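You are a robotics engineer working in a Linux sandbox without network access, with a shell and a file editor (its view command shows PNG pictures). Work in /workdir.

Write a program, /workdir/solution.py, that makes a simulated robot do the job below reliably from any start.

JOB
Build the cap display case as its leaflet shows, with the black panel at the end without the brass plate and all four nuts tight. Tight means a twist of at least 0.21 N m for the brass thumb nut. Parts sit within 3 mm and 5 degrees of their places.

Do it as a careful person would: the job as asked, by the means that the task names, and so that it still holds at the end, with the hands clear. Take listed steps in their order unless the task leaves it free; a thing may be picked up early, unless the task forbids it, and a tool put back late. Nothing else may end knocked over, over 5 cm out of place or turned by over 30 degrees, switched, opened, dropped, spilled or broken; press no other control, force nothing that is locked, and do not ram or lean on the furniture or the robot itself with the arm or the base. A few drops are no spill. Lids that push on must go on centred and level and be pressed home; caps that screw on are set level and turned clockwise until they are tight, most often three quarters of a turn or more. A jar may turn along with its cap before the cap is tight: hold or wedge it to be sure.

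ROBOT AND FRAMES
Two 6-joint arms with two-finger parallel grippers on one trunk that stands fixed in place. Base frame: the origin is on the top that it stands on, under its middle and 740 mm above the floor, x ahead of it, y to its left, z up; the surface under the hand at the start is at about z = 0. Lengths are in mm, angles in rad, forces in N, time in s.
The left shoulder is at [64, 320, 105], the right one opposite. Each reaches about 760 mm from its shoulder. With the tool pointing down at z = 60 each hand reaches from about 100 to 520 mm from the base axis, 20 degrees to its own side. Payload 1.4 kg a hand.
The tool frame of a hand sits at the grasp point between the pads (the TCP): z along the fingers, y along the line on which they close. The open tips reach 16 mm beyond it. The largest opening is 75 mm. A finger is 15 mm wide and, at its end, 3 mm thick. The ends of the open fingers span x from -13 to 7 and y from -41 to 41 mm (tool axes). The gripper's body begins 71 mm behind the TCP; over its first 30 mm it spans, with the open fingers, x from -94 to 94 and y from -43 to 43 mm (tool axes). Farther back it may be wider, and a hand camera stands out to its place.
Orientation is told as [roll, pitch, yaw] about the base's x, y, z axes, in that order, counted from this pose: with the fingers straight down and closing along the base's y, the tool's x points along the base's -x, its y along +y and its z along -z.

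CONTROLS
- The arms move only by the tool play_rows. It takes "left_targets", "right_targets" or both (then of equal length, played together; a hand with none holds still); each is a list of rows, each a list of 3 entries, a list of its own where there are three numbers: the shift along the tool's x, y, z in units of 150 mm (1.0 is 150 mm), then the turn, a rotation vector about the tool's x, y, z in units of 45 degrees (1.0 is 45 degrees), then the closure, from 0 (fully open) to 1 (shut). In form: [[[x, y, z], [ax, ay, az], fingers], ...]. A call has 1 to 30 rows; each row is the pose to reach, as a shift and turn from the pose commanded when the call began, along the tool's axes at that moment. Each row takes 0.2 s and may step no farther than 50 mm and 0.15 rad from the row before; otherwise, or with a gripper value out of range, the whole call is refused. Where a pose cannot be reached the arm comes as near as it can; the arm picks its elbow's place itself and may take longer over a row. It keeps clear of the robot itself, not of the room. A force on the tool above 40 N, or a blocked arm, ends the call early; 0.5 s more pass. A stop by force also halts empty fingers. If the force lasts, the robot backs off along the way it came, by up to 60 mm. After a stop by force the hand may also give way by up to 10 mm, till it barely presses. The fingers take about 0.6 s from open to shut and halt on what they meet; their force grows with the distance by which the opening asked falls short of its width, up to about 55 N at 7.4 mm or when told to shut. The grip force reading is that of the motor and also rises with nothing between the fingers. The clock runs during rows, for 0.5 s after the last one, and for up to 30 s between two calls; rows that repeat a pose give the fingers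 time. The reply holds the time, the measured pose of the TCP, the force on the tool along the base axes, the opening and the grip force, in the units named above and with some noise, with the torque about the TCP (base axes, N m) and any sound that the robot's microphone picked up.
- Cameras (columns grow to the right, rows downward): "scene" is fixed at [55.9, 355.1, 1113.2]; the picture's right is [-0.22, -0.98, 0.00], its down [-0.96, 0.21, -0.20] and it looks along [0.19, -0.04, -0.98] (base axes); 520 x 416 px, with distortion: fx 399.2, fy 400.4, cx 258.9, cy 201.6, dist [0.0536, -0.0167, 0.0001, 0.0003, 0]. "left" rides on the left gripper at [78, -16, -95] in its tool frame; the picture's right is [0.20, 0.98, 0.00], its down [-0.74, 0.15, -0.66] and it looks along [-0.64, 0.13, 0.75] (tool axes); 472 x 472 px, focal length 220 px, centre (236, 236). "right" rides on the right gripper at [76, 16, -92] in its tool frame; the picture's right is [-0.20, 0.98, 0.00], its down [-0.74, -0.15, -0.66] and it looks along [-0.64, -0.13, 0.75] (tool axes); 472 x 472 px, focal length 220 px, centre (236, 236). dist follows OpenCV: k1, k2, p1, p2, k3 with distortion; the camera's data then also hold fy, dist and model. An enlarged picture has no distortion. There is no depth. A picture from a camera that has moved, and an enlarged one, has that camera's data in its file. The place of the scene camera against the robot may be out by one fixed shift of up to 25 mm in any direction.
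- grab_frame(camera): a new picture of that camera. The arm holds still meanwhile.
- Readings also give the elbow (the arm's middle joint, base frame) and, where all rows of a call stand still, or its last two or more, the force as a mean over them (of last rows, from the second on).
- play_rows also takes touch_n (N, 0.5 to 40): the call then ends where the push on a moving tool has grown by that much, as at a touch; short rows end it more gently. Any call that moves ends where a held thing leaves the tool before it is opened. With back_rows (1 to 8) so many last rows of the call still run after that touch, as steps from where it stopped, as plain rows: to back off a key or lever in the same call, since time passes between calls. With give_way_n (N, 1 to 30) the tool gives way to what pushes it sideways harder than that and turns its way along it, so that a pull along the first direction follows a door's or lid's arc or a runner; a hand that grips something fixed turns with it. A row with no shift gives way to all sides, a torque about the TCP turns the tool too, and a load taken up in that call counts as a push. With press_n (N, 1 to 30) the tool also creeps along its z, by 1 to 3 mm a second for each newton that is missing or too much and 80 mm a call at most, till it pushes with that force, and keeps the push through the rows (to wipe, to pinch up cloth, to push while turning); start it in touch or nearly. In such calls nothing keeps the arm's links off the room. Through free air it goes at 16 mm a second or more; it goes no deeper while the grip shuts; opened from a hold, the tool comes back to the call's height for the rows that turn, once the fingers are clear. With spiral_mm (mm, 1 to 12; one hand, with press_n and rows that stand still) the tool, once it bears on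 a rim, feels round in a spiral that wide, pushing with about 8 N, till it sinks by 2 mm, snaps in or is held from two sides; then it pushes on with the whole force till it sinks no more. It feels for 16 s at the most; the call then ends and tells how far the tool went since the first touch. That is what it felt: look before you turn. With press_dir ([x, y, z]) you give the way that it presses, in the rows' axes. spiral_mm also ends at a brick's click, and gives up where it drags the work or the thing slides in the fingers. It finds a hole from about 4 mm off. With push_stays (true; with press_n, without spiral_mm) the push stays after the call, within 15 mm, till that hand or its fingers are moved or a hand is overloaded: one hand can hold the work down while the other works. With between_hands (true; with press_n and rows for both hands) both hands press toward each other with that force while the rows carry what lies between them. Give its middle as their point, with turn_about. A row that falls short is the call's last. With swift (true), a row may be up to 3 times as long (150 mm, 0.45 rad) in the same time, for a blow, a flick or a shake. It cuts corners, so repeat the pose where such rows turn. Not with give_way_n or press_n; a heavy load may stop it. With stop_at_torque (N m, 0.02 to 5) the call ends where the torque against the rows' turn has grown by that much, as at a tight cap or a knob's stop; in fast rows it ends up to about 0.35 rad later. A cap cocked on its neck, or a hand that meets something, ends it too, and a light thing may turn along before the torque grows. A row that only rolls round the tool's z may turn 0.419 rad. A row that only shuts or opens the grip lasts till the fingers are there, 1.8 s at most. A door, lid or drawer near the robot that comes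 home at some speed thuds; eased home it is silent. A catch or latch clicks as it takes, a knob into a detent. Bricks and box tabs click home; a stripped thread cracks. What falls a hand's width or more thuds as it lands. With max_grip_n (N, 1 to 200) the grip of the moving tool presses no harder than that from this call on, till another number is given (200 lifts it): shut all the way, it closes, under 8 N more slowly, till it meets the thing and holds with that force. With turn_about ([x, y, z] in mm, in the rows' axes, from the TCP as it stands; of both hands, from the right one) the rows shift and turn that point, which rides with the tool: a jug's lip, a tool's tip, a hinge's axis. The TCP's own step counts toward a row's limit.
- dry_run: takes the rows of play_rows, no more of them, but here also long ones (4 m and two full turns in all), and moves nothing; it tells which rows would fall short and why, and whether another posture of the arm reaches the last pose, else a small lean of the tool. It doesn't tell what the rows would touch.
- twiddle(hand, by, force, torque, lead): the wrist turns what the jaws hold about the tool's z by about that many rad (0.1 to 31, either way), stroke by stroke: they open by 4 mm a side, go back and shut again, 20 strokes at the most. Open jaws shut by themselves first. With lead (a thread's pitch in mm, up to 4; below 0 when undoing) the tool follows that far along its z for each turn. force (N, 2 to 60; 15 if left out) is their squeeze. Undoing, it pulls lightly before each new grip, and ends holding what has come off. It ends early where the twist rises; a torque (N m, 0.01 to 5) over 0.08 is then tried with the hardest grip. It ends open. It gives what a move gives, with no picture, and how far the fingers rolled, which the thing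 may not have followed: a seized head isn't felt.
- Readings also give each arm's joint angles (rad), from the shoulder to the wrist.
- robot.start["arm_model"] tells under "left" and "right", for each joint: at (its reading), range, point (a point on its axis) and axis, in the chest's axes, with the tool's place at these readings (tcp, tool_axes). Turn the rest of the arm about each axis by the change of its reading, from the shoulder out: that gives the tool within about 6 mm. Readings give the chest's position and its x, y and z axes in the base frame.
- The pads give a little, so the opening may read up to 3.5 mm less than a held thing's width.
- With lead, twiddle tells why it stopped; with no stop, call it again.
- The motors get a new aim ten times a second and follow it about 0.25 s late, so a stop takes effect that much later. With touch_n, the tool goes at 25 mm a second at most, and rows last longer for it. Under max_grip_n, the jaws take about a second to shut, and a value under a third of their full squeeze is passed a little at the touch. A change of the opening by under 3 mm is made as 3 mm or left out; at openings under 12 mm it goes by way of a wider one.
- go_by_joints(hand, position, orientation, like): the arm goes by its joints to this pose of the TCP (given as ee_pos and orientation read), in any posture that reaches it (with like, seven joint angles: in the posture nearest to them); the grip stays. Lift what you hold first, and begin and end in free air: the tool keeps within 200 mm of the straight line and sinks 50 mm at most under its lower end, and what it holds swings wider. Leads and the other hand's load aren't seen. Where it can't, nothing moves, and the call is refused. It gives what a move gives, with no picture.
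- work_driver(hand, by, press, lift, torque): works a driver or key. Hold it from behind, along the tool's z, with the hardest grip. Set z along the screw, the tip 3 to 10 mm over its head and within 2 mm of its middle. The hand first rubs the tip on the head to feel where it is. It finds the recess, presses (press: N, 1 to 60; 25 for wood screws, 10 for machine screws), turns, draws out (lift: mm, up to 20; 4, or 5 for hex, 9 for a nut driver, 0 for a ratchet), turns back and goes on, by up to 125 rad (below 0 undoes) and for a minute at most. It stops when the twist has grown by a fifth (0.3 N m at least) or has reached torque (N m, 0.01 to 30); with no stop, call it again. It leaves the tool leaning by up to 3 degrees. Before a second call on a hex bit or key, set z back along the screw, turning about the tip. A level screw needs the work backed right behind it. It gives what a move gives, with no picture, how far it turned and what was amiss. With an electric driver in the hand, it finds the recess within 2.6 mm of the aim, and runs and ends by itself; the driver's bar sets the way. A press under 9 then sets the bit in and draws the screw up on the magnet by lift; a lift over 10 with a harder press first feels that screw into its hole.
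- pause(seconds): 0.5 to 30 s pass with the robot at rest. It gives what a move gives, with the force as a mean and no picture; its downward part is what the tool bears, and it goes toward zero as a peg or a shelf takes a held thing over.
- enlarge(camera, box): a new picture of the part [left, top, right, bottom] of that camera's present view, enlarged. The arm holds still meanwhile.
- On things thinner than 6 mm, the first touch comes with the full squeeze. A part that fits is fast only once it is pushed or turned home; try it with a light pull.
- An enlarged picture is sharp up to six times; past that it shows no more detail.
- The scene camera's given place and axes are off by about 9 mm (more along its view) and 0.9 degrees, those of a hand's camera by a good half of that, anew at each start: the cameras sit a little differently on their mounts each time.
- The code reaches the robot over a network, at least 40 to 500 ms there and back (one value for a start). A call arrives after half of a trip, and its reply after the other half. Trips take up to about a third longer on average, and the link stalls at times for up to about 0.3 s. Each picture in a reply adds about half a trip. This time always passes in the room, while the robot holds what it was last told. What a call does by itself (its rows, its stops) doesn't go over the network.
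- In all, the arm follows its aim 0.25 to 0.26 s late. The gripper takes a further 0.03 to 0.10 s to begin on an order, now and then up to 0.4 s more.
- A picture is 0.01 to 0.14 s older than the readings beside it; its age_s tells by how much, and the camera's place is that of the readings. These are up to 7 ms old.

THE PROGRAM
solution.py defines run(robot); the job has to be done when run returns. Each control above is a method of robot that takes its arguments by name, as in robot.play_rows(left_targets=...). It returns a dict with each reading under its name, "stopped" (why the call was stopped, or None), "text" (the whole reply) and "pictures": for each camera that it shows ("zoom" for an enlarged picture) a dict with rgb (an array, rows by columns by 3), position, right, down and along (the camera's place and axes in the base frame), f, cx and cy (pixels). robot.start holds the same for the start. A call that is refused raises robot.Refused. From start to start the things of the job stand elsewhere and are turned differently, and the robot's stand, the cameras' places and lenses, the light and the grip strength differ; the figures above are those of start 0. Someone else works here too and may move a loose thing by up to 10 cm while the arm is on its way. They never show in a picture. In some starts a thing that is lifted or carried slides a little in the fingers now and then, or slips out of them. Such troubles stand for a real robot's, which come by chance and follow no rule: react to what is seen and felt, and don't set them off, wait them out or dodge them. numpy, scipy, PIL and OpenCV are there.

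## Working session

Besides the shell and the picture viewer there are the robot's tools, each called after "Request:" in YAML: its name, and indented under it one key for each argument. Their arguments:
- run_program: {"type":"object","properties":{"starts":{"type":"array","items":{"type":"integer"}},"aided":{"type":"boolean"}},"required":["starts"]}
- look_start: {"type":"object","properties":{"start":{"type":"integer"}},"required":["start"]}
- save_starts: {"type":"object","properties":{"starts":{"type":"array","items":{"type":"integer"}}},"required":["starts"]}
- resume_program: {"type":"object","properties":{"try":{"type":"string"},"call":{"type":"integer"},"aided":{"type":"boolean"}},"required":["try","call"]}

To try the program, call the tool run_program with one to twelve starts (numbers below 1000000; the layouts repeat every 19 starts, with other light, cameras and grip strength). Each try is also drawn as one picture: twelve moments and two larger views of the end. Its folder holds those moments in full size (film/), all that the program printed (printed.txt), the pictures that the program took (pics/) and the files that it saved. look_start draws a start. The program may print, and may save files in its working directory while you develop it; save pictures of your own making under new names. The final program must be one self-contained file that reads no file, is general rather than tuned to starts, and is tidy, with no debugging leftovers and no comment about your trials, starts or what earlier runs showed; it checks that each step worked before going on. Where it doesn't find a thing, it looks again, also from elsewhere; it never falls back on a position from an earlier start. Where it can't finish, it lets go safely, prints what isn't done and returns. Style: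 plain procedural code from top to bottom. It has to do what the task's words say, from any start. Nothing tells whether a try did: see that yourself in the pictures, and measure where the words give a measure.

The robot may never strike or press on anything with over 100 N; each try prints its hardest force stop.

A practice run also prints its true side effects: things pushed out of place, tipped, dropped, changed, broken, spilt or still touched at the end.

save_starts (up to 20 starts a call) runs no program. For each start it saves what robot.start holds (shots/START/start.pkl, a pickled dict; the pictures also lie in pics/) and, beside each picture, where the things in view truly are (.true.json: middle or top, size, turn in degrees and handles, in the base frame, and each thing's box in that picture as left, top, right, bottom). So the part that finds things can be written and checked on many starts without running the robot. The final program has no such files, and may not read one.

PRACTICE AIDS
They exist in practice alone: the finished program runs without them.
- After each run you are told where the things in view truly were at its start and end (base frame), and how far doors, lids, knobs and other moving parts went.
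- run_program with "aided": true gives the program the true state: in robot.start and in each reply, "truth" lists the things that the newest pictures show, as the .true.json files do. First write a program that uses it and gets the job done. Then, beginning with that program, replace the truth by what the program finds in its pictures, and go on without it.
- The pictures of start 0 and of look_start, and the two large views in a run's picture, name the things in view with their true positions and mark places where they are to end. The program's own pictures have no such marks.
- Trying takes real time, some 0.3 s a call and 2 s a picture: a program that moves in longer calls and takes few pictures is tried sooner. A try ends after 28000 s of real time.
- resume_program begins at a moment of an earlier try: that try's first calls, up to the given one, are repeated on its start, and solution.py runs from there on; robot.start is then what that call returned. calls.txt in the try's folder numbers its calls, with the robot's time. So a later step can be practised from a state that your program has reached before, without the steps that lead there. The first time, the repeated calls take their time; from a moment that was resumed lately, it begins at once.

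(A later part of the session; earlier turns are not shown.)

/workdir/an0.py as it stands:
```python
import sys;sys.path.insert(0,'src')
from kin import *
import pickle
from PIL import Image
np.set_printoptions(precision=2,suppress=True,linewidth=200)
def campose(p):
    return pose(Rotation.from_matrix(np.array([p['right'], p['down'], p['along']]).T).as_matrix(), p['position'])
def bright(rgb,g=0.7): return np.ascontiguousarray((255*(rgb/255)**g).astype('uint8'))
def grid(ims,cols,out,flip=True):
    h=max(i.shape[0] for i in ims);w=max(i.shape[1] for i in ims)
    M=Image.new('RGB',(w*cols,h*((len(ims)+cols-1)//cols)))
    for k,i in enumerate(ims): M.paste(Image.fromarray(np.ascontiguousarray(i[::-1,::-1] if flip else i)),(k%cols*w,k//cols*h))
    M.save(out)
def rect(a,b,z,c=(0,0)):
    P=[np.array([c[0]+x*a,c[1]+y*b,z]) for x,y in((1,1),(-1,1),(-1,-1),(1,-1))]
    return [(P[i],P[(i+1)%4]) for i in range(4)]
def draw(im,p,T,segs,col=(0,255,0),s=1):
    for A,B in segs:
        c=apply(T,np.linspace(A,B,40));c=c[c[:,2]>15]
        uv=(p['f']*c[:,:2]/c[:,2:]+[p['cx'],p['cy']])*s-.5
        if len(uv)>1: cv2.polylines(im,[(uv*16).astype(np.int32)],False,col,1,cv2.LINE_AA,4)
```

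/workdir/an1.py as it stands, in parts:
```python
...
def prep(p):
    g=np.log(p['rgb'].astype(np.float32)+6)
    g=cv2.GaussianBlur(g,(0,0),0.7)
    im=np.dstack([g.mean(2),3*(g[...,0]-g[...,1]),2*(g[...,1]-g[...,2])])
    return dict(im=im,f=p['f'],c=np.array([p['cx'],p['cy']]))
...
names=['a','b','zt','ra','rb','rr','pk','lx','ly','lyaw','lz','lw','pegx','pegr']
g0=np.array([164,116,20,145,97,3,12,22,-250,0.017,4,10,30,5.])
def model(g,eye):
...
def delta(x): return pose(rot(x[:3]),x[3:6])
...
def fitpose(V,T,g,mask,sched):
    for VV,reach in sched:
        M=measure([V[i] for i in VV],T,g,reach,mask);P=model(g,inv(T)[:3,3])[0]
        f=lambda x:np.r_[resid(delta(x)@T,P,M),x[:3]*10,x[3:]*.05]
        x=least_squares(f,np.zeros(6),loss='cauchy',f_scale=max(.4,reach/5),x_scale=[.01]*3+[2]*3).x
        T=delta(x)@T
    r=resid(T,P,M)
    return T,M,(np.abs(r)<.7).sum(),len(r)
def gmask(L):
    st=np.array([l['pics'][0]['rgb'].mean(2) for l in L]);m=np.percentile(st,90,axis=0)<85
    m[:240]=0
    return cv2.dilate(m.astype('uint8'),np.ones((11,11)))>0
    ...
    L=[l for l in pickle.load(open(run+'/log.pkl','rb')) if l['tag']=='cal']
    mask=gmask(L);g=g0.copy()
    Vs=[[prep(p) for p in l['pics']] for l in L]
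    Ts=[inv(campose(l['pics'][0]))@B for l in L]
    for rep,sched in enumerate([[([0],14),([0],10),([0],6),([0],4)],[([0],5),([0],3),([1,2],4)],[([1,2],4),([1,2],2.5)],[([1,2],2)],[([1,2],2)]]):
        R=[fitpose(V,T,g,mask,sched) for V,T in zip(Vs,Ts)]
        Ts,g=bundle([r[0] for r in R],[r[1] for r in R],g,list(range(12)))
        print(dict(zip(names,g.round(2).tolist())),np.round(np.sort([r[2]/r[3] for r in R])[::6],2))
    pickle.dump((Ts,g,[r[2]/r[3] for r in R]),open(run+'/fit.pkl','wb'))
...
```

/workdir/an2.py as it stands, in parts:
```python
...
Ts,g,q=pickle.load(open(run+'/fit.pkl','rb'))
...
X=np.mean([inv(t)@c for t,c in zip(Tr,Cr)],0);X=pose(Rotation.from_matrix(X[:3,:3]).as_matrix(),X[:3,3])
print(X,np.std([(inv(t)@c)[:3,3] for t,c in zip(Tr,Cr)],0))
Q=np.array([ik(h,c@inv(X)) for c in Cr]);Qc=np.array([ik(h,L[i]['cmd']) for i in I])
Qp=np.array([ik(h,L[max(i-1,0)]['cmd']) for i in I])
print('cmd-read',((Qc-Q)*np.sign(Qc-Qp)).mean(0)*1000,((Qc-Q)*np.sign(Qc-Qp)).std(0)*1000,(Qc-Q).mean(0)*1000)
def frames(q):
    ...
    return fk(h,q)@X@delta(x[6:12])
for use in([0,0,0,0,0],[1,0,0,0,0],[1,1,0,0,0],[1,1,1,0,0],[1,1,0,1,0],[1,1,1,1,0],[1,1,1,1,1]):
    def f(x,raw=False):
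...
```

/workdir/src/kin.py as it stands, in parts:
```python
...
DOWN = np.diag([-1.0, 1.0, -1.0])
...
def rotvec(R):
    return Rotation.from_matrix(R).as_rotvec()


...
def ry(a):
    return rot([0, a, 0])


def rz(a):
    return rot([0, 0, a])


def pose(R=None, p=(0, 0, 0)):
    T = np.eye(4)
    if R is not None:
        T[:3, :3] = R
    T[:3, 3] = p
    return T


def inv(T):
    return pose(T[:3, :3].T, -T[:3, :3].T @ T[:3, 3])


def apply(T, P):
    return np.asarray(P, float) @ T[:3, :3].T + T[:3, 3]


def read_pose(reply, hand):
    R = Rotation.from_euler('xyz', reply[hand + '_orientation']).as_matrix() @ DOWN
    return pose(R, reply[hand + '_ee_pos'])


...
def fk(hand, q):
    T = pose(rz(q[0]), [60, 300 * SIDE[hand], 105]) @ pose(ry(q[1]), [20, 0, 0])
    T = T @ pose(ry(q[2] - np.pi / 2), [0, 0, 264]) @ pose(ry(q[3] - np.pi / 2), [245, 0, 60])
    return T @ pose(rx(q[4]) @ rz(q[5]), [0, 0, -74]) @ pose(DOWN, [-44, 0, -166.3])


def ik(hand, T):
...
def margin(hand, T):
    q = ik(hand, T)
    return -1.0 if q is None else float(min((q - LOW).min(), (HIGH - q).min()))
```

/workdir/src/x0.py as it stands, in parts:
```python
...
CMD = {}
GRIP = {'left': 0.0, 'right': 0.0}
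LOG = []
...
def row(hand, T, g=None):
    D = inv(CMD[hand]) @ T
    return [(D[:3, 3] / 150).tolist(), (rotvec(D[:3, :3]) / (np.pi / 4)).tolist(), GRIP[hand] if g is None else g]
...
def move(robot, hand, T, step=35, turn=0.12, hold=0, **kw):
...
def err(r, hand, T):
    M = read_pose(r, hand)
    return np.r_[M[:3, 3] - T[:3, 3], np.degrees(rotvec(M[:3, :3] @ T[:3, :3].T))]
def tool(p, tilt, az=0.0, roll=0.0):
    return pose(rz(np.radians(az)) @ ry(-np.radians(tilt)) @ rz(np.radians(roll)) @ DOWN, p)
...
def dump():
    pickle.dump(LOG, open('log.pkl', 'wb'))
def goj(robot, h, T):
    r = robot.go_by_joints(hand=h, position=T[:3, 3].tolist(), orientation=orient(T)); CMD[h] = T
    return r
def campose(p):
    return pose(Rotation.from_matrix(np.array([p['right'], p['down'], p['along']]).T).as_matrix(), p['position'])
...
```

View /workdir/tmp/a.png

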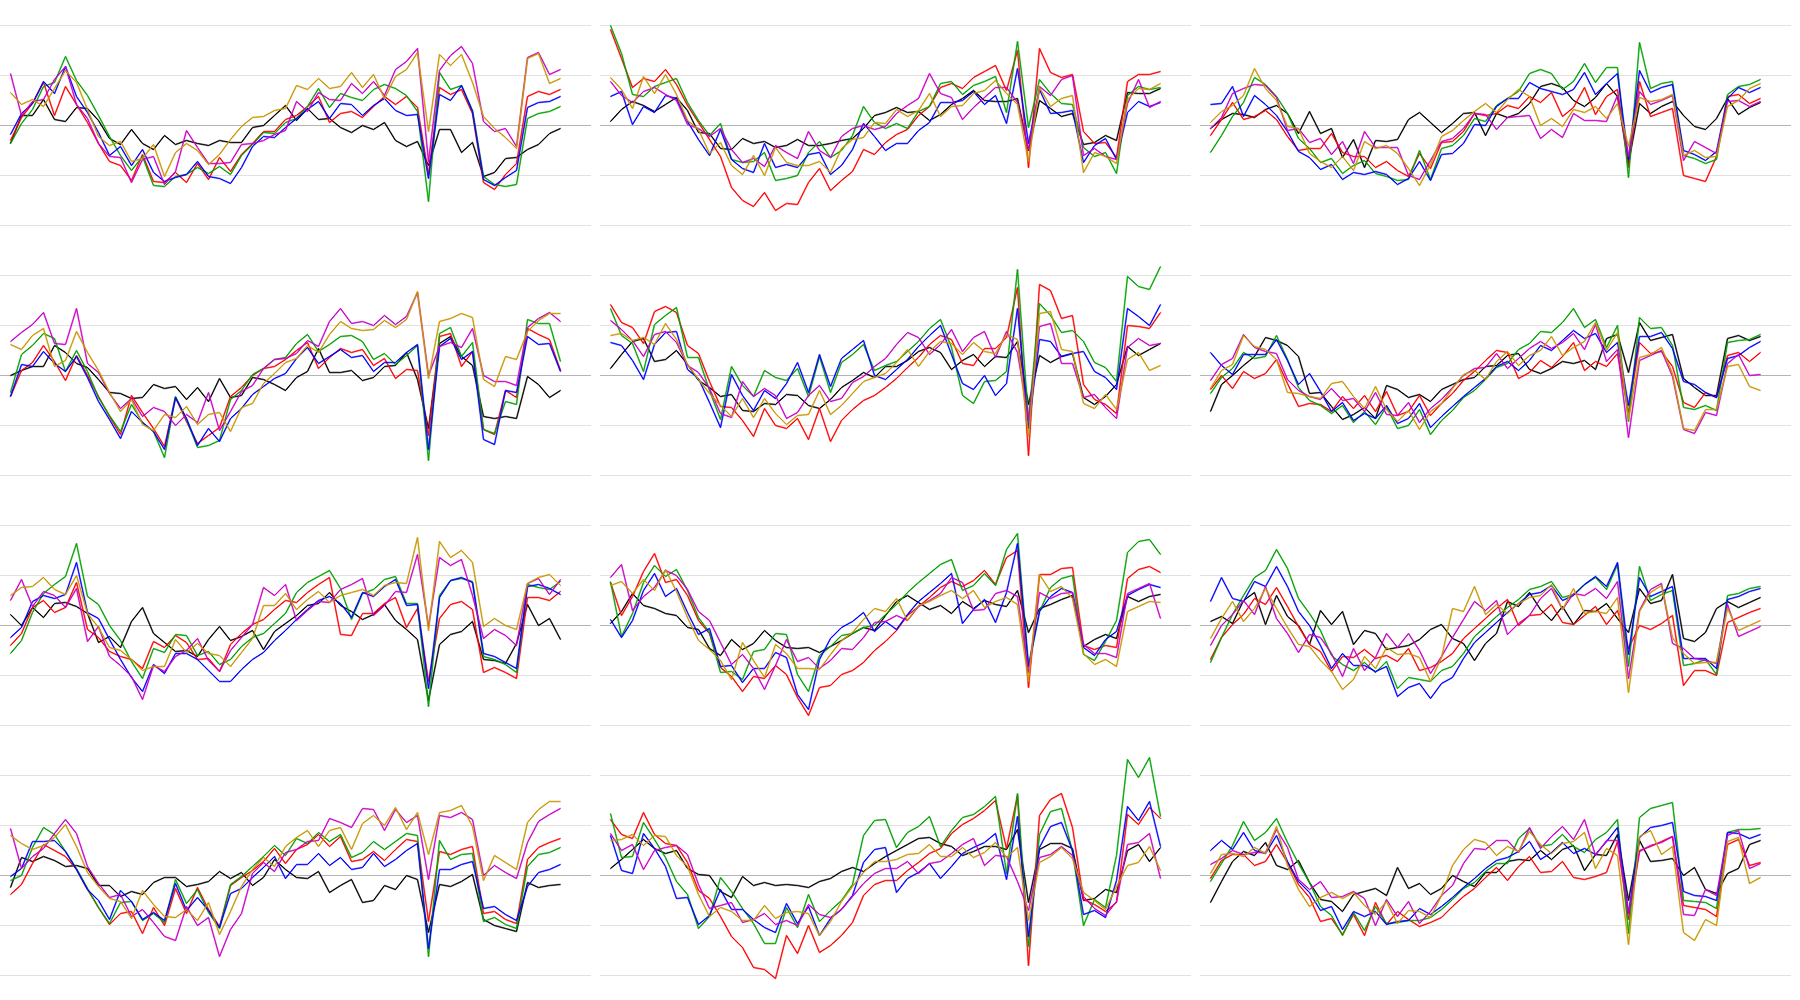

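```bash
cd /workdir; python3 - <<'E'
import re
s=open('an1.py').read()
s=s.replace("g=np.log(p['rgb'].astype(np.float32)+6)\n    g=cv2.GaussianBlur(g,(0,0),0.7)","g=cv2.GaussianBlur(p['rgb'].astype(np.float32),(0,0),0.7);g=g/(cv2.blur(g.mean(2),(61,61))[...,None]+6)")
s=s.replace("g0=np.array([164,116,20,145,97,3,12,22,-250,0.017,4,10,30,5.])","g0=np.array([164,116,22,146,98,2.5,11.5,22,-250,0.017,2,9,30,5.])")
s=s.replace("mask=gmask(L);g=g0.copy()","""mask=gmask(L);g=g0.copy()
    if len(sys.argv)>5:
        lid=inv(B)@pose(rz(np.radians(float(sys.argv[7]))),[float(sys.argv[5]),float(sys.argv[6]),0]);g[7:9]=lid[:2,3];g[9]=rotvec(lid[:3,:3])[2]""")
s=s.replace("    for rep,sched in enumerate","""    def coarse(V,T):
        best=None
        for a in(-.06,0,.06):
          for b in(-.06,0,.06):
            r=fitpose(V,delta([a,b,0,0,0,0])@T,g,mask,[([0],12),([0],7),([0],4)])
            if best is None or r[2]>best[2]: best=r
        return best[0]
    Ts=[coarse(V,T) for V,T in zip(Vs,Ts)]
    for rep,sched in enumerate""").replace("[[([0],14),([0],10),([0],6),([0],4)],","[[([0],4)],").replace("        print(dict(zip","    print(dict(zip")
open('an1.py','w').write(s)
s=open('an2.py').read()
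s=s.replace("for use in([0,0,0,0,0],[1,0,0,0,0],[1,1,0,0,0],[1,1,1,0,0],[1,1,0,1,0],[1,1,1,1,0],[1,1,1,1,1]):","for use in([1,0,0,0,0],[1,1,1,0,0]):").replace("print(X,","0 and print(X,").replace("print('cmd-read'","0 and print('cmd-read'").replace("x[2]*30","x[2]*3")
open('an2.py','w').write(s)
E
export OMP_NUM_THREADS=1
f(){ python3 an1.py runs/$1 $2 $3 $4 $5 $6 $7; python3 an2.py runs/$1 $2 $3; }
(f 005_start1 328.5 215 1 340 -69 3; f 005_start3 332.5 221 2 336 -40 1) > tmp/o1 & (f 005_start9 332.5 215 1 341 -66 0; f 005_start17 323.5 311 -2 355 45 0) > tmp/o2; wait; cat tmp/o1 tmp/o2
```

```text
{'a': 164.55, 'b': 116.13, 'zt': 20.68, 'ra': 146.52, 'rb': 98.3, 'rr': 2.67, 'pk': 11.66, 'lx': 7.22, 'ly': -285.42, 'lyaw': 0.03, 'lz': 0.05, 'lw': 9.51, 'pegx': 30.0, 'pegr': 5.0} [0.77 0.85 0.92 0.94 0.96 0.97 0.98]
[1, 0, 0, 0, 0] rms deg [0.12 0.12 0.07] mm [0.61 0.66 0.61]
   B [ 8.61 -0.64] 3.341792817567676 [ 1.18 -0.22  0.44] cam [-0.39  0.18  0.44] [-3.3   0.21 -4.53]
[[ 0.91  0.13 -0.34 -1.89 -2.27 -1.03]]
[1, 1, 1, 0, 0] rms deg [0.1  0.08 0.06] mm [0.41 0.56 0.44]
   B [ 7.35 -0.64] 1.7726144044056569 [ 1.17 -0.18  0.75] cam [-0.34  0.16  0.43] [-3.27 -0.21 -4.22]
[[ 0.91  0.21 -1.44 -1.8  -2.28 -1.02]
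 [-0.    0.03  0.19  0.03  0.73  1.11]
 [-0.11 -0.04 -0.03 -0.01 -0.02 -0.04]]
{'a': 164.83, 'b': 116.34, 'zt': 24.86, 'ra': 146.66, 'rb': 98.48, 'rr': 2.54, 'pk': 11.56, 'lx': -6.1, 'ly': -262.59, 'lyaw': -0.02, 'lz': 3.72, 'lw': 9.1, 'pegx': 30.0, 'pegr': 5.0} [0.61 0.73 0.86 0.88 0.91 0.93 0.95]
[1, 0, 0, 0, 0] rms deg [0.1  0.18 0.11] mm [0.51 0.56 0.57]
   B [ 3.15 -0.5 ] 1.9292374972065527 [1.87 0.1  0.22] cam [-0.71 -0.08  0.09] [-2.32 -3.29 -2.52]
[[-0.25 -0.1  -0.47 -0.64 -0.   -0.07]]
[1, 1, 1, 0, 0] rms deg [0.06 0.09 0.05] mm [0.29 0.49 0.42]
   B [ 1.92 -0.41] 0.8528439844603878 [1.81 0.17 0.45] cam [-0.69 -0.09  0.08] [-2.27 -3.81 -2.36]
[[-0.31  0.02 -1.65 -0.47  0.02 -0.1 ]
 [ 0.    0.01  0.19 -0.01  0.67  1.9 ]
 [-0.14  0.   -0.05 -0.02 -0.01 -0.06]]
{'a': 164.55, 'b': 116.27, 'zt': 23.68, 'ra': 146.56, 'rb': 98.47, 'rr': 2.48, 'pk': 11.49, 'lx': 5.09, 'ly': -281.56, 'lyaw': -0.01, 'lz': 2.84, 'lw': 9.43, 'pegx': 30.0, 'pegr': 5.0} [0.6  0.78 0.82 0.85 0.87 0.9  0.94]
[1, 0, 0, 0, 0] rms deg [0.11 0.12 0.13] mm [0.62 0.61 0.42]
   B [-15.56   0.68] 1.5129680879773846 [ 0.95 -0.08  1.19] cam [-0.11 -0.12 -0.42] [ 3.46  0.98 -1.7 ]
[[ 0.6   0.77 -0.2   3.64 -0.33  1.45]]
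[1, 1, 1, 0, 0] rms deg [0.1  0.07 0.06] mm [0.6  0.48 0.3 ]
   B [-16.99   0.69] -2.3090843252862085 [ 0.94 -0.03  1.57] cam [-0.07 -0.12 -0.42] [ 3.34  0.51 -1.2 ]
[[ 0.62  0.59 -0.11  3.18 -0.37  1.44]
 [ 0.    0.07  0.08  0.24  0.83  0.49]
 [-0.16 -0.09 -0.05 -0.01 -0.05 -0.02]]
{'a': 164.39, 'b': 116.23, 'zt': 20.84, 'ra': 146.35, 'rb': 98.31, 'rr': 2.69, 'pk': 11.71, 'lx': 38.69, 'ly': -265.65, 'lyaw': 0.03, 'lz': 0.1, 'lw': 9.65, 'pegx': 30.0, 'pegr': 5.0} [0.62 0.8  0.94 0.95 0.96 0.97 0.98]
[1, 0, 0, 0, 0] rms deg [0.12 0.17 0.12] mm [0.65 0.35 0.66]
   B [-9.4  -0.09] 5.529863992819625 [-1.1   0.14  0.62] cam [-0.56  0.38  0.12] [2.22 3.24 4.88]
[[ 1.12  0.39 -0.47  2.34 -2.18  0.65]]
[1, 1, 1, 0, 0] rms deg [0.12 0.09 0.06] mm [0.34 0.42 0.46]
   B [-9.42 -0.09] 2.9696734646327494 [-1.06  0.1   0.74] cam [-0.56  0.35  0.09] [2.19 3.05 5.1 ]
[[ 1.14  0.17 -0.58  1.94 -2.16  0.68]
 [ 0.    0.05  0.11  0.03  0.18  0.15]
 [-0.16 -0.03  0.   -0.03 -0.07 -0.03]]
```

```bash
cd /workdir; cat > src/e4.py <<'E'
def run(robot):
    h = 'left'
    CMD[h] = read_pose(robot.start, h)
    T = CMD[h].copy(); T[2, 3] = 160
    move(robot, h, T)
    az = np.degrees(np.arctan2(T[1, 3] - 300, T[0, 3] - 60))
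    goj(robot, h, tool([T[0, 3] + 20, T[1, 3], 260], 30, az * .7))
    out = open('out.txt', 'w')
    T = tool([440, 200, 250], 40, -10); goj(robot, h, T); q0 = ik(h, T)
    sg = np.array([1, 1, -1, 1, 1, 1])
    def rep(tag, r):
        print(tag, np.round((ik(h, read_pose(r, h)) - q0) * 1000 * sg, 1), np.round(err(r, h, T)[:3], 1), file=out)
    def jrows(Q):
        P = [fk(h, q0 + d * 1e-3 * sg) for d in Q]
        r = robot.play_rows(left_targets=[row(h, X) for X in P]); CMD[h] = P[-1]
        return r
    for i in range(5): rep('zero', jrows([0]))
    for i in range(4): rep('from below', jrows([-30, -30, -20, -10, 0, 0]))
    for i in range(4): rep('zero', jrows([0]))
    for i in range(4): rep('from above', jrows([30, 30, 20, 10, 0, 0]))
    for i in range(4): rep('dither', jrows([20, 20, -16, -16, 13, 13, -11, -11, 9, 9, -7, -7, 5, 5, 0]))
    for i in range(4): rep('dither fast', jrows([20, -18, 16, -14, 12, -10, 8, -6, 4, 0]))
    for i in range(4): rep('below+relax', jrows([-30, -30, -15, 0, 7, 7, 0]))
    for i in range(3):
        jrows([30 * k for k in range(1, 6)]); rep('far', jrows([120, 90, 60, 30, 15, 0, 0]))
    for i in range(3):
        jrows([-30 * k for k in range(1, 6)]); rep('far-', jrows([-120, -90, -60, -30, -15, 0, 0]))
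    for i in range(3): rep('pause', robot.pause(seconds=3))
    for i in range(2): rep('goj', goj(robot, h, T))
    for i in range(2): rep('dither', jrows([20, 20, -16, -16, 13, 13, -11, -11, 9, 9, -7, -7, 5, 5, 0]))
    out.close()
E
cat src/kin.py src/x0.py src/e4.py > solution.py; python3 - <<'E'
from an0 import *
L=[l for l in pickle.load(open('runs/004_start0/log.pkl','rb')) if l['tag']=='cal']
E=[]
for l in L:
    M=read_pose(l['r'],'left');T=l['cmd'];E.append(np.r_[M[:3,3]-T[:3,3],np.degrees(rotvec(M[:3,:3]@T[:3,:3].T))])
E=np.array(E);print(E.reshape(6,10,6).mean(1));print(E.std(0))
E
```

```text
[[-0.59 -0.29 -0.99  0.03  0.12 -0.05]
 [-0.36 -0.12  0.62  0.06 -0.14 -0.04]
 [ 0.07  0.45 -0.41 -0.    0.01  0.02]
 [ 0.73  0.43  0.56  0.02 -0.2  -0.01]
 [ 0.15 -0.04 -0.76 -0.2  -0.06  0.21]
 [ 1.38  0.93  0.77  0.06 -0.38 -0.06]]
[2.47 1.51 2.09 0.41 0.37 0.45]
```

Request:
run_program:
  starts: [1]

```text
start 1: the program ran to its end; ended at 111 s after 51 calls; force stops 0; side effects: none; picture: runs/006_start1/film.png
truly, at the start (base frame, mm): case plinth middle [328.0, 215.0, 79.0], turned -89.0 degrees; slotted post middle [221.0, 636.0, 76.0], turned -111.0 degrees; slotted post middle [281.0, 613.0, 76.0], turned -111.0 degrees; slotted post middle [198.0, 576.0, 76.0], turned -111.0 degrees; slotted post middle [258.0, 553.0, 76.0], turned -111.0 degrees; short panel middle [339.0, 369.0, 68.0], turned -5.0 degrees; back panel middle [341.0, 406.0, 68.0], turned -5.0 degrees; long panel middle [344.0, 444.0, 68.0], turned -5.0 degrees; long panel middle [348.0, 481.0, 67.0], turned -5.0 degrees; cap block middle [436.0, 589.0, 41.0], turned -87.0 degrees; case lid middle [340.0, -69.0, 14.0], turned -87.0 degrees; brass thumb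 nut middle [125.0, -197.0, 7.0], turned -10.0 degrees; brass thumb nut middle [178.0, -245.0, 7.0], turned 161.0 degrees; brass thumb nut middle [446.0, -306.0, 7.0], turned 87.0 degrees; brass thumb nut middle [497.0, -305.0, 7.0], turned 12.0 degrees; button tin middle [388.0, -425.0, 13.0], turned -90.0 degrees
truly, at the end (base frame, mm): case plinth middle [328.0, 215.0, 79.0], turned -89.0 degrees; slotted post middle [221.0, 636.0, 76.0], turned -111.0 degrees; slotted post middle [281.0, 613.0, 76.0], turned -111.0 degrees; slotted post middle [198.0, 576.0, 76.0], turned -111.0 degrees; slotted post middle [258.0, 553.0, 76.0], turned -111.0 degrees; short panel middle [339.0, 369.0, 68.0], turned -5.0 degrees; back panel middle [341.0, 406.0, 68.0], turned -5.0 degrees; long panel middle [344.0, 444.0, 68.0], turned -5.0 degrees; long panel middle [348.0, 481.0, 67.0], turned -5.0 degrees; cap block middle [436.0, 589.0, 41.0], turned -87.0 degrees; case lid middle [340.0, -69.0, 14.0], turned -87.0 degrees; brass thumb nut middle [125.0, -197.0, 7.0], turned -10.0 degrees; brass thumb nut middle [178.0, -245.0, 7.0], turned 161.0 degrees; brass thumb nut middle [446.0, -306.0, 7.0], turned 87.0 degrees; brass thumb nut middle [497.0, -305.0, 7.0], turned 12.0 degrees; button tin middle [388.0, -425.0, 13.0], turned -90.0 degrees
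```

```bash
cd /workdir; cat runs/006*/out.txt
```

```text
zero [ 4.6 11.5  8.   5.  -9.8 -5.7] [ 1.6  0.  -2.1]
zero [ 4.5 11.1  7.6  5.  -9.8 -5.6] [ 1.5  0.  -2.1]
zero [ 4.2 11.2  7.8  5.  -9.6 -5.4] [ 1.5 -0.1 -2.1]
zero [ 4.2 10.7  6.8  4.5 -9.5 -5.3] [ 1.4 -0.1 -2.2]
zero [ 4.2 10.7  6.8  4.5 -9.5 -5.3] [ 1.4 -0.1 -2.2]
from below [ -3.   -8.4 -11.7  -8.8  -9.   -9.1] [-1.3 -2.   0. ]
from below [ -5.2 -13.6 -17.4 -11.2  -6.7 -11.4] [-2.3 -2.1  0.2]
from below [ -5.4  -8.2 -11.4  -8.5  -5.4  -9.6] [-1.4 -2.3  0. ]
from below [ -1.6 -10.7 -15.2 -11.9  -7.8 -10.3] [-1.2 -1.2  0. ]
zero [ -1.6 -10.6 -14.6 -11.5  -7.8 -10.3] [-1.2 -1.2  0.1]
zero [ -1.6 -10.1 -13.6 -11.   -7.8 -10.3] [-1.1 -1.2  0.2]
zero [ -1.2 -10.2 -13.8 -11.1  -8.  -10.6] [-1.1 -1.1  0.2]
zero [ -1.2 -10.  -13.2 -10.6  -8.  -10.6] [-1.1 -1.1  0.3]
from above [ 4.6 17.2 14.2 13.5  3.7  7.2] [ 1.8  1.7 -3. ]
from above [ 3.4 13.7 10.5  9.7  7.8  7.9] [ 1.7  1.9 -2.5]
from above [ 4.8 12.7 10.6 10.3  2.4  3.7] [ 1.4  1.8 -2.2]
from above [ 4.4 15.4 13.  12.1  4.   7.2] [ 1.7  1.7 -2.6]
dither [-2.7 -0.9 -1.2  0.1  4.1  2.5] [-0.4 -0.4 -0.1]
dither [-0.2 -1.6 -2.1 -0.3  0.4  0.5] [-0.4  0.1 -0.1]
dither [ 1.6  0.5  1.6  3.2 -0.9  1.6] [-0.3  0.5  0. ]
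dither [ 0.5 -1.  -2.7 -1.6 -0.   2.4] [-0.1  0.1 -0.4]
dither fast [-1.9  2.3  0.2  0.3  2.7  1.2] [ 0.2 -0.4 -0.8]
dither fast [ 0.1  2.2 -0.1 -2.   2.2  0.3] [ 0.8  0.2 -0.6]
dither fast [ 1.5  2.   0.1 -1.8 -0.   0. ] [ 0.8  0.4 -0.5]
dither fast [ 1.3  3.2  0.4  0.1 -2.1  0.4] [ 0.5  0.  -1.1]
below+relax [  0.1  -8.7 -10.9  -6.1  -0.1  -0.7] [-1.2  0.4  0.1]
below+relax [ 1.5 -3.7 -5.8 -4.   0.2 -0.1] [-0.2  0.7 -0.2]
below+relax [-0.2  0.7 -1.1  0.3 -0.  -0.9] [-0.1  0.  -0.7]
below+relax [ 1.3 -0.   0.6  2.6 -1.9 -2. ] [-0.4  0.4 -0.1]
far [ 4.6 18.6 17.3 18.3  4.9  6.7] [ 1.4  2.  -3. ]
far [ 2.5 10.3  9.3  9.9  8.8 10. ] [ 1.   1.8 -1.7]
far [ 4.  12.4 10.5 13.   7.2  7.5] [ 0.9  2.3 -2.4]
far- [ -7.6 -11.8 -14.6  -9.9  -3.2  -9.5] [-2.1 -2.6  0.4]
far- [ -4.7 -10.9 -12.2  -6.5  -4.6  -6.3] [-2.2 -1.8  0.5]
far- [ -2.  -10.8 -15.6 -10.4 -10.9 -13.7] [-1.7 -1.6 -0.3]
pause [ -2.   -9.8 -13.6  -9.4  -9.6 -12.1] [-1.5 -1.5 -0.1]
pause [ -1.6  -9.2 -12.1  -8.5  -9.8 -12.4] [-1.4 -1.4  0.1]
pause [ -1.8 -11.  -13.4 -10.   -9.6 -12.4] [-1.5 -1.4  0.5]
goj [ -2.1  -8.4 -11.7  -8.9  -9.6 -12.1] [-1.2 -1.6  0. ]
goj [ -2.   -8.3 -11.2  -8.4  -9.  -11.4] [-1.2 -1.5  0.1]
dither [ 2.2  1.8  0.9  1.9 -4.6 -0.3] [ 0.   0.1 -0.6]
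dither [ 1.7  1.4  0.6  2.4  1.4 -1.5] [ 0.   1.  -0.6]
```

```bash
cd /workdir; cat > src/e5.py <<'E'
def run(robot):
    h = 'left'
    CMD[h] = read_pose(robot.start, h)
    T = CMD[h].copy(); T[2, 3] = 160
    move(robot, h, T)
    goj(robot, h, tool([150, 620, 260], 35, 60))
    sc = robot.start['pictures']['scene']
    def look(tag):
        r = robot.pause(seconds=.5)
        c = apply(inv(campose(sc)), apply(CMD[h], [0, 0, -100])); u, v = sc['f'] * c[:2] / c[2] + [sc['cx'], sc['cy']]
        LOG.append((tag, r, robot.enlarge(camera='scene', box=[int(u - 95), int(v - 76), int(u + 95), int(v + 76)])['pictures']['zoom'], robot.grab_frame(camera='left')['pictures']['left']))
    goj(robot, h, tool([420, 300, 330], 85, 0))
    for roll in (0, 90):
        T = tool([420, 330, 330], 82, 0, roll); move(robot, h, T)
        for g in (0, .7, 1):
            GRIP[h] = g; move(robot, h, T, hold=5); look((roll, g))
    GRIP[h] = 0
    goj(robot, h, tool([174, 309, 270], 45, 0))
    out = open('out.txt', 'w')
    for x in (164, 180, 200):
      for t, az in ((45, 0), (30, 0), (15, 0), (0, 0), (15, 45), (0, 45), (0, -45)):
        P = [tool([x, 305, z], t, az) for z in range(280, 90, -10)]
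        P = [p for p in P if margin(h, p) > .01]
        try:
            r = robot.dry_run(left_targets=[row(h, p) for p in P])
            print(x, t, az, P[0][2, 3], r['text'][:330].replace('\n', '|'), file=out)
        except Exception as e:
            print(x, t, az, e, file=out)
    out.close()
    dump()
E
cat src/kin.py src/x0.py src/e5.py > solution.py
```

```text
(no output)
```

Request:
run_program:
  starts: [0]

```text
start 0: the program ran to its end; ended at 34 s after 51 calls; force stops 0; side effects: none; picture: runs/007_start0/film.png
truly, at the start (base frame, mm): case plinth middle [320.0, 211.0, 79.0], turned -90.0 degrees; slotted post middle [209.0, 619.0, 76.0], turned -90.0 degrees; slotted post middle [273.0, 619.0, 76.0], turned -90.0 degrees; slotted post middle [209.0, 555.0, 76.0], turned -90.0 degrees; slotted post middle [273.0, 555.0, 76.0], turned -90.0 degrees; short panel middle [290.0, 363.0, 67.0], turned -5.0 degrees; back panel middle [291.0, 400.0, 67.0], turned -6.0 degrees; long panel middle [297.0, 438.0, 67.0], turned -5.0 degrees; long panel middle [301.0, 476.0, 67.0], turned -5.0 degrees; cap block middle [422.0, 610.0, 41.0], turned -149.0 degrees; case lid middle [343.0, -39.0, 14.0], turned -89.0 degrees; brass thumb nut middle [228.0, -262.0, 7.0], turned 114.0 degrees; brass thumb nut middle [343.0, -258.0, 7.0], turned 48.0 degrees; brass thumb nut middle [566.0, -202.0, 7.0], turned -19.0 degrees; brass thumb nut middle [438.0, -247.0, 7.0], turned -150.0 degrees; button tin middle [388.0, -425.0, 13.0], turned -90.0 degrees
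truly, at the end (base frame, mm): case plinth middle [320.0, 211.0, 79.0], turned -90.0 degrees; slotted post middle [209.0, 619.0, 76.0], turned -90.0 degrees; slotted post middle [273.0, 619.0, 76.0], turned -90.0 degrees; slotted post middle [209.0, 555.0, 76.0], turned -90.0 degrees; slotted post middle [273.0, 555.0, 76.0], turned -90.0 degrees; short panel middle [290.0, 363.0, 67.0], turned -5.0 degrees; back panel middle [291.0, 400.0, 67.0], turned -6.0 degrees; long panel middle [297.0, 438.0, 67.0], turned -5.0 degrees; long panel middle [301.0, 476.0, 67.0], turned -5.0 degrees; cap block middle [422.0, 610.0, 41.0], turned -149.0 degrees; case lid middle [343.0, -39.0, 14.0], turned -89.0 degrees; brass thumb nut middle [228.0, -262.0, 7.0], turned 114.0 degrees; brass thumb nut middle [343.0, -258.0, 7.0], turned 48.0 degrees; brass thumb nut middle [566.0, -202.0, 7.0], turned -19.0 degrees; brass thumb nut middle [438.0, -247.0, 7.0], turned -150.0 degrees; button tin middle [388.0, -425.0, 13.0], turned -90.0 degrees
```

```bash
cd /workdir; cat runs/007*/out.txt; python3 - <<'E'
from an0 import *
L=pickle.load(open('runs/007_start0/log.pkl','rb'))
ims=[]
for tag,r,p,hp in L:
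    print(tag,r['left_gripper_width'],r['left_grasp_force'])
    T=inv(campose(p))@read_pose(r,'left');im=bright(p['rgb'],.55)
    e=np.array([1,0,0.]) if tag[0] else np.array([0,1.,0])
    segs=[(e*a+[0,0,-200],e*a+[0,0,50]) for a in range(-100,101,50)]+[(e*-100+[0,0,z],e*100+[0,0,z]) for z in range(-200,51,50)]
    draw(im,p,T,segs,(0,200,0));draw(im,p,T,[(0*e,e*30)],(255,0,0));ims.append(im)
grid(ims,3,'tmp/a.png',False)
E
```

```text
164 45 0 280.0 left hand would fall short: row 13, 14, 15, 16, 17, 18, 19 (row 13: the arm would meet the robot's body; short by 5.0 mm and 0.0 rad; no clear posture reaches the last pose from here; it does with the tool turned by [0.262, 0.367, 0.262] rad about the base axes)
164 30 0 220.0 left hand would fall short: row 9, 10, 11, 12, 13 (row 9: the arm would meet the robot's body; short by 6.0 mm and 0.0 rad; no clear posture reaches the last pose from here; it does with the tool turned by [0.314, 0.367, 0.192] rad about the base axes)
164 15 0 180.0 left hand would fall short: row 7, 8, 9 (row 7: the arm would meet the robot's body; short by 7.0 mm and 0.0 rad; no clear posture reaches the last pose from here; it does with the tool turned by [0.175, 0.192, 0.052] rad about the base axes)
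164 0 0 140.0 left hand would fall short: row 5 (row 5: the arm would meet the robot's body; short by 6.0 mm and 0.0 rad; no clear posture reaches the last pose from here; it does with the tool turned by [-0.192, 0.192, 0.0] rad about the base axes)
164 15 45 160.0 every row is in reach
164 0 45 140.0 every row is in reach
164 0 -45 140.0 every row is in reach
180 45 0 280.0 left hand would fall short: row 13, 14, 15, 16, 17, 18, 19 (row 13: the arm would meet the robot's body; short by 5.0 mm and 0.0 rad; no clear posture reaches the last pose from here; it does with the tool turned by [0.262, 0.367, 0.262] rad about the base axes)
180 30 0 240.0 left hand would fall short: row 12, 13, 14, 15 (row 12: the arm would meet the robot's body; short by 10.0 mm and 0.0 rad; no clear posture reaches the last pose from here; it does with the tool turned by [-0.314, 0.367, -0.192] rad about the base axes)
180 15 0 190.0 left hand would fall short: row 9, 10 (row 9: the arm would meet the robot's body; short by 5.0 mm and 0.0 rad; no clear posture reaches the last pose from here; it does with the tool turned by [-0.175, 0.192, -0.052] rad about the base axes)
180 0 0 150.0 every row is in reach
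180 15 45 170.0 every row is in reach
180 0 45 150.0 every row is in reach
180 0 -45 150.0 every row is in reach
200 45 0 280.0 left hand would fall short: row 13, 14, 15, 16, 17, 18, 19 (row 13: the arm would meet the robot's body; short by 5.0 mm and 0.0 rad; no clear posture reaches the last pose from here; it does with the tool turned by [0.262, 0.367, 0.262] rad about the base axes)
200 30 0 250.0 left hand would fall short: row 13, 14, 15, 16 (row 13: the arm would meet the robot's body; short by 4.0 mm and 0.0 rad; no clear posture reaches the last pose from here; it does with the tool turned by [-0.314, 0.367, -0.192] rad about the base axes)
200 15 0 200.0 left hand would fall short: row 11 (row 11: the arm would meet the robot's body; short by 4.0 mm and 0.0 rad; no clear posture reaches the last pose from here; it does with the tool turned by [-0.175, 0.192, -0.052] rad about the base axes)
200 0 0 160.0 every row is in reach
200 15 45 180.0 every row is in reach
200 0 45 160.0 every row is in reach
200 0 -45 150.0 every row is in reach
(0, 0) 75.0 0.0
(0, 0.7) 22.9 0.0
(0, 1) 0.0 42.3
(90, 0) 74.7 0.1
(90, 0.7) 22.9 0.2
(90, 1) 0.0 42.5
```

View /workdir/tmp/a.png

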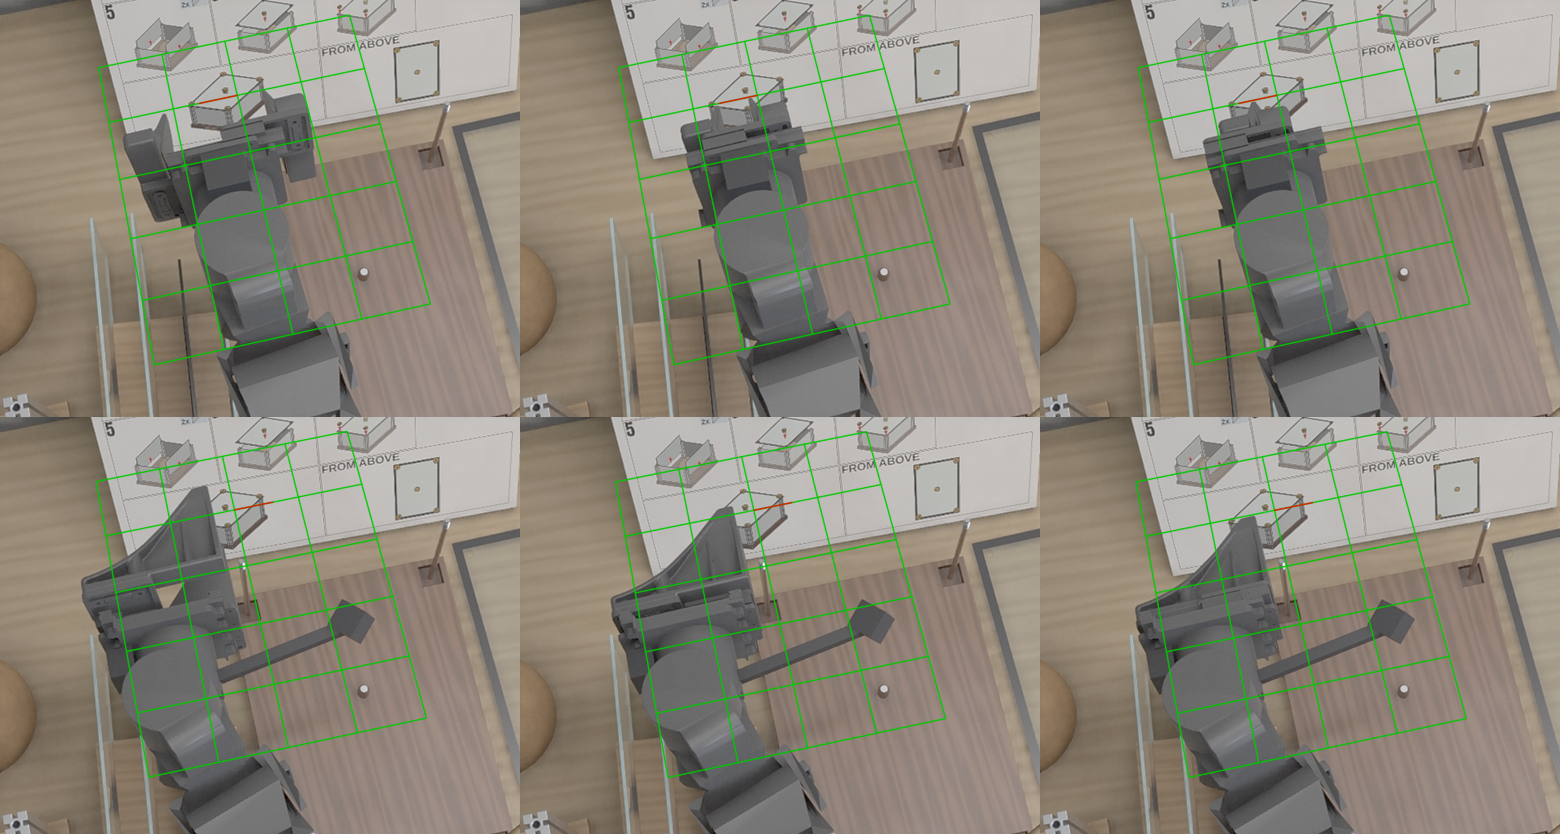

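```bash
cd /workdir; cat > an3.py <<'E'
from an0 import *
def tool(p, tilt, az=0.0):
    return pose(rz(np.radians(az)) @ ry(-np.radians(tilt)) @ DOWN, p)
def rng(ts):
    if not ts: return '-'
    o=[];a=b=ts[0]
    for t in ts[1:]:
        if t>b+2: o.append((a,b));a=t
        b=t
    o.append((a,b));return ' '.join(f'{a}..{b}' for a,b in o)
for nm,cx,cy in(('near',174,157),('near',174,211),('near',167,264),('near',177,311),('far',485,157),('far',490,211),('far',494,262),('far',469,311)):
    print(nm,cx,cy)
    for az in(-90,90):
        for u in(-70,-35,0,35,70):
            s=[rng([t for t in range(-90,91,2) if margin('left',tool([cx,cy+u,z],t,az))>.02]) for z in(245,220,190,160,125)]
            if s[0]!='-' or s[1]!='-': print('   az',az,'u',u,' | '.join(s))
E
python3 an3.py
```

```text
near 174 157
   az -90 u -70 22..90 | 14..90 | 6..90 | -4..90 | -14..86
   az -90 u -35 24..90 | 16..90 | 6..90 | -4..90 | -16..88
   az -90 u 0 34..60 | 22..66 | 10..70 | -4..74 | -18..78
   az 90 u -35 -82..-36 | -82..-36 | -82..-36 | -82..-36 | -82..-36
near 174 211
   az -90 u -70 28..80 | 18..82 | 8..84 | -4..84 | -18..86
   az -90 u -35 - | 30..46 | 12..56 | -2..62 | -18..68
   az 90 u -70 - | -68..-32 | -84..-24 | -88..-24 | -90..-24
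near 167 264
near 177 311
far 485 157
   az -90 u -70 62..90 | 54..90 | 44..90 | 34..90 | 24..90
   az -90 u -35 70..86 | 60..86 | 48..86 | 36..86 | 20..86
   az 90 u -70 -78..-48 | -78..-40 | -78..-30 | -78..-20 | -78..-10
   az 90 u -35 -86..-56 | -86..-46 | -86..-34 | -86..-20 | -86..-8
   az 90 u 0 - | -72..-64 | -80..-40 | -82..-22 | -84..-6
far 490 211
   az -90 u -70 - | 74..82 | 54..86 | 38..86 | 22..86
   az 90 u -70 -82..-68 | -86..-54 | -86..-38 | -86..-24 | -86..-8
far 494 262
far 469 311
```

```bash
cd /workdir; cat > an3.py <<'E'
from an0 import *
def tool(p, tilt, az=0.0):
    return pose(rz(np.radians(az)) @ ry(-np.radians(tilt)) @ DOWN, p)
for zs in((252,200,130),):
  print(zs,'min tilt; rows d, cols s')
  S=range(0,521,40);print('    ',' '.join(f'{s:3d}' for s in S))
  for d in range(0,441,40):
    o=[]
    for s in S:
        ok=[t for t in range(0,80,1) if all(margin('left',tool([60+s,300+d,z],t,0))>.04 for z in zs)]
        o.append(f'{ok[0]:3d}' if ok else '  -')
    print(f'{d:4d}',' '.join(o))
E
python3 an3.py; python3 - <<'E'
from an0 import *
import json
# top-down maps
ims=[]
for s in(0,2,6,17,8,9):
    st=pickle.load(open(f'shots/{s}/start.pkl','rb'));p=st['pictures']['scene'];C=inv(campose(p))
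    xs=np.arange(850,-150,-2.);ys=np.arange(800,-500,-2.);Y,X=np.meshgrid(ys,xs)
    c=apply(C,np.dstack([X,Y,0*X]));n=c[...,:2]/c[...,2:];r2=(n**2).sum(2,keepdims=True);d=p['dist'];n=n*(1+d[0]*r2+d[1]*r2**2)
    im=cv2.remap(bright(p['rgb']),(p['f']*n[...,0]+p['cx']-.5).astype('f'),(p['fy']*n[...,1]+p['cy']-.5).astype('f'),cv2.INTER_CUBIC)
    for x in range(0,801,100): cv2.line(im,(0,(850-x)//2),(650,(850-x)//2),(0,130,255) if x else (255,0,0))
    for y in range(-400,801,100): cv2.line(im,((800-y)//2,0),((800-y)//2,500),(0,130,255) if y else (255,0,0))
    ims.append(im)
grid(ims,3,'tmp/a.png',False)
E
```

```text
(252, 200, 130) min tilt; rows d, cols s
       0  40  80 120 160 200 240 280 320 360 400 440 480 520
   0   -   -   -  36  28  24  21  20  21  23  26  30  35  42
  40   -   -   -   -  29  24  21  21  21  23  26  30  35  42
  80   -   -   -   -  31  25  22  21  22  24  27  31  37  43
 120   -   -   -   -  33  26  23  22  23  25  28  32  38  45
 160   -   -   -   -  35  27  25  24  25  27  30  35  41  48
 200   -   -   -   -  38  30  27  26  27  30  33  38  44  51
 240   -   -   -   -  42  33  30  30  31  33  37  42  48  55
 280   -   -   -   -  47  37  34  34  35  38  42  47  53  59
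 320   -   -   -   -  55  43  40  39  40  43  48  53  59  65
 360   -   -   -   -  66  51  47  46  47  51  55  60  65  71
 400   -   -   -   -   -  60  55  54  56  59  63  67  72  78
 440   -   -   -   -   -  70  65  64  66  68  71  75   -   -
```

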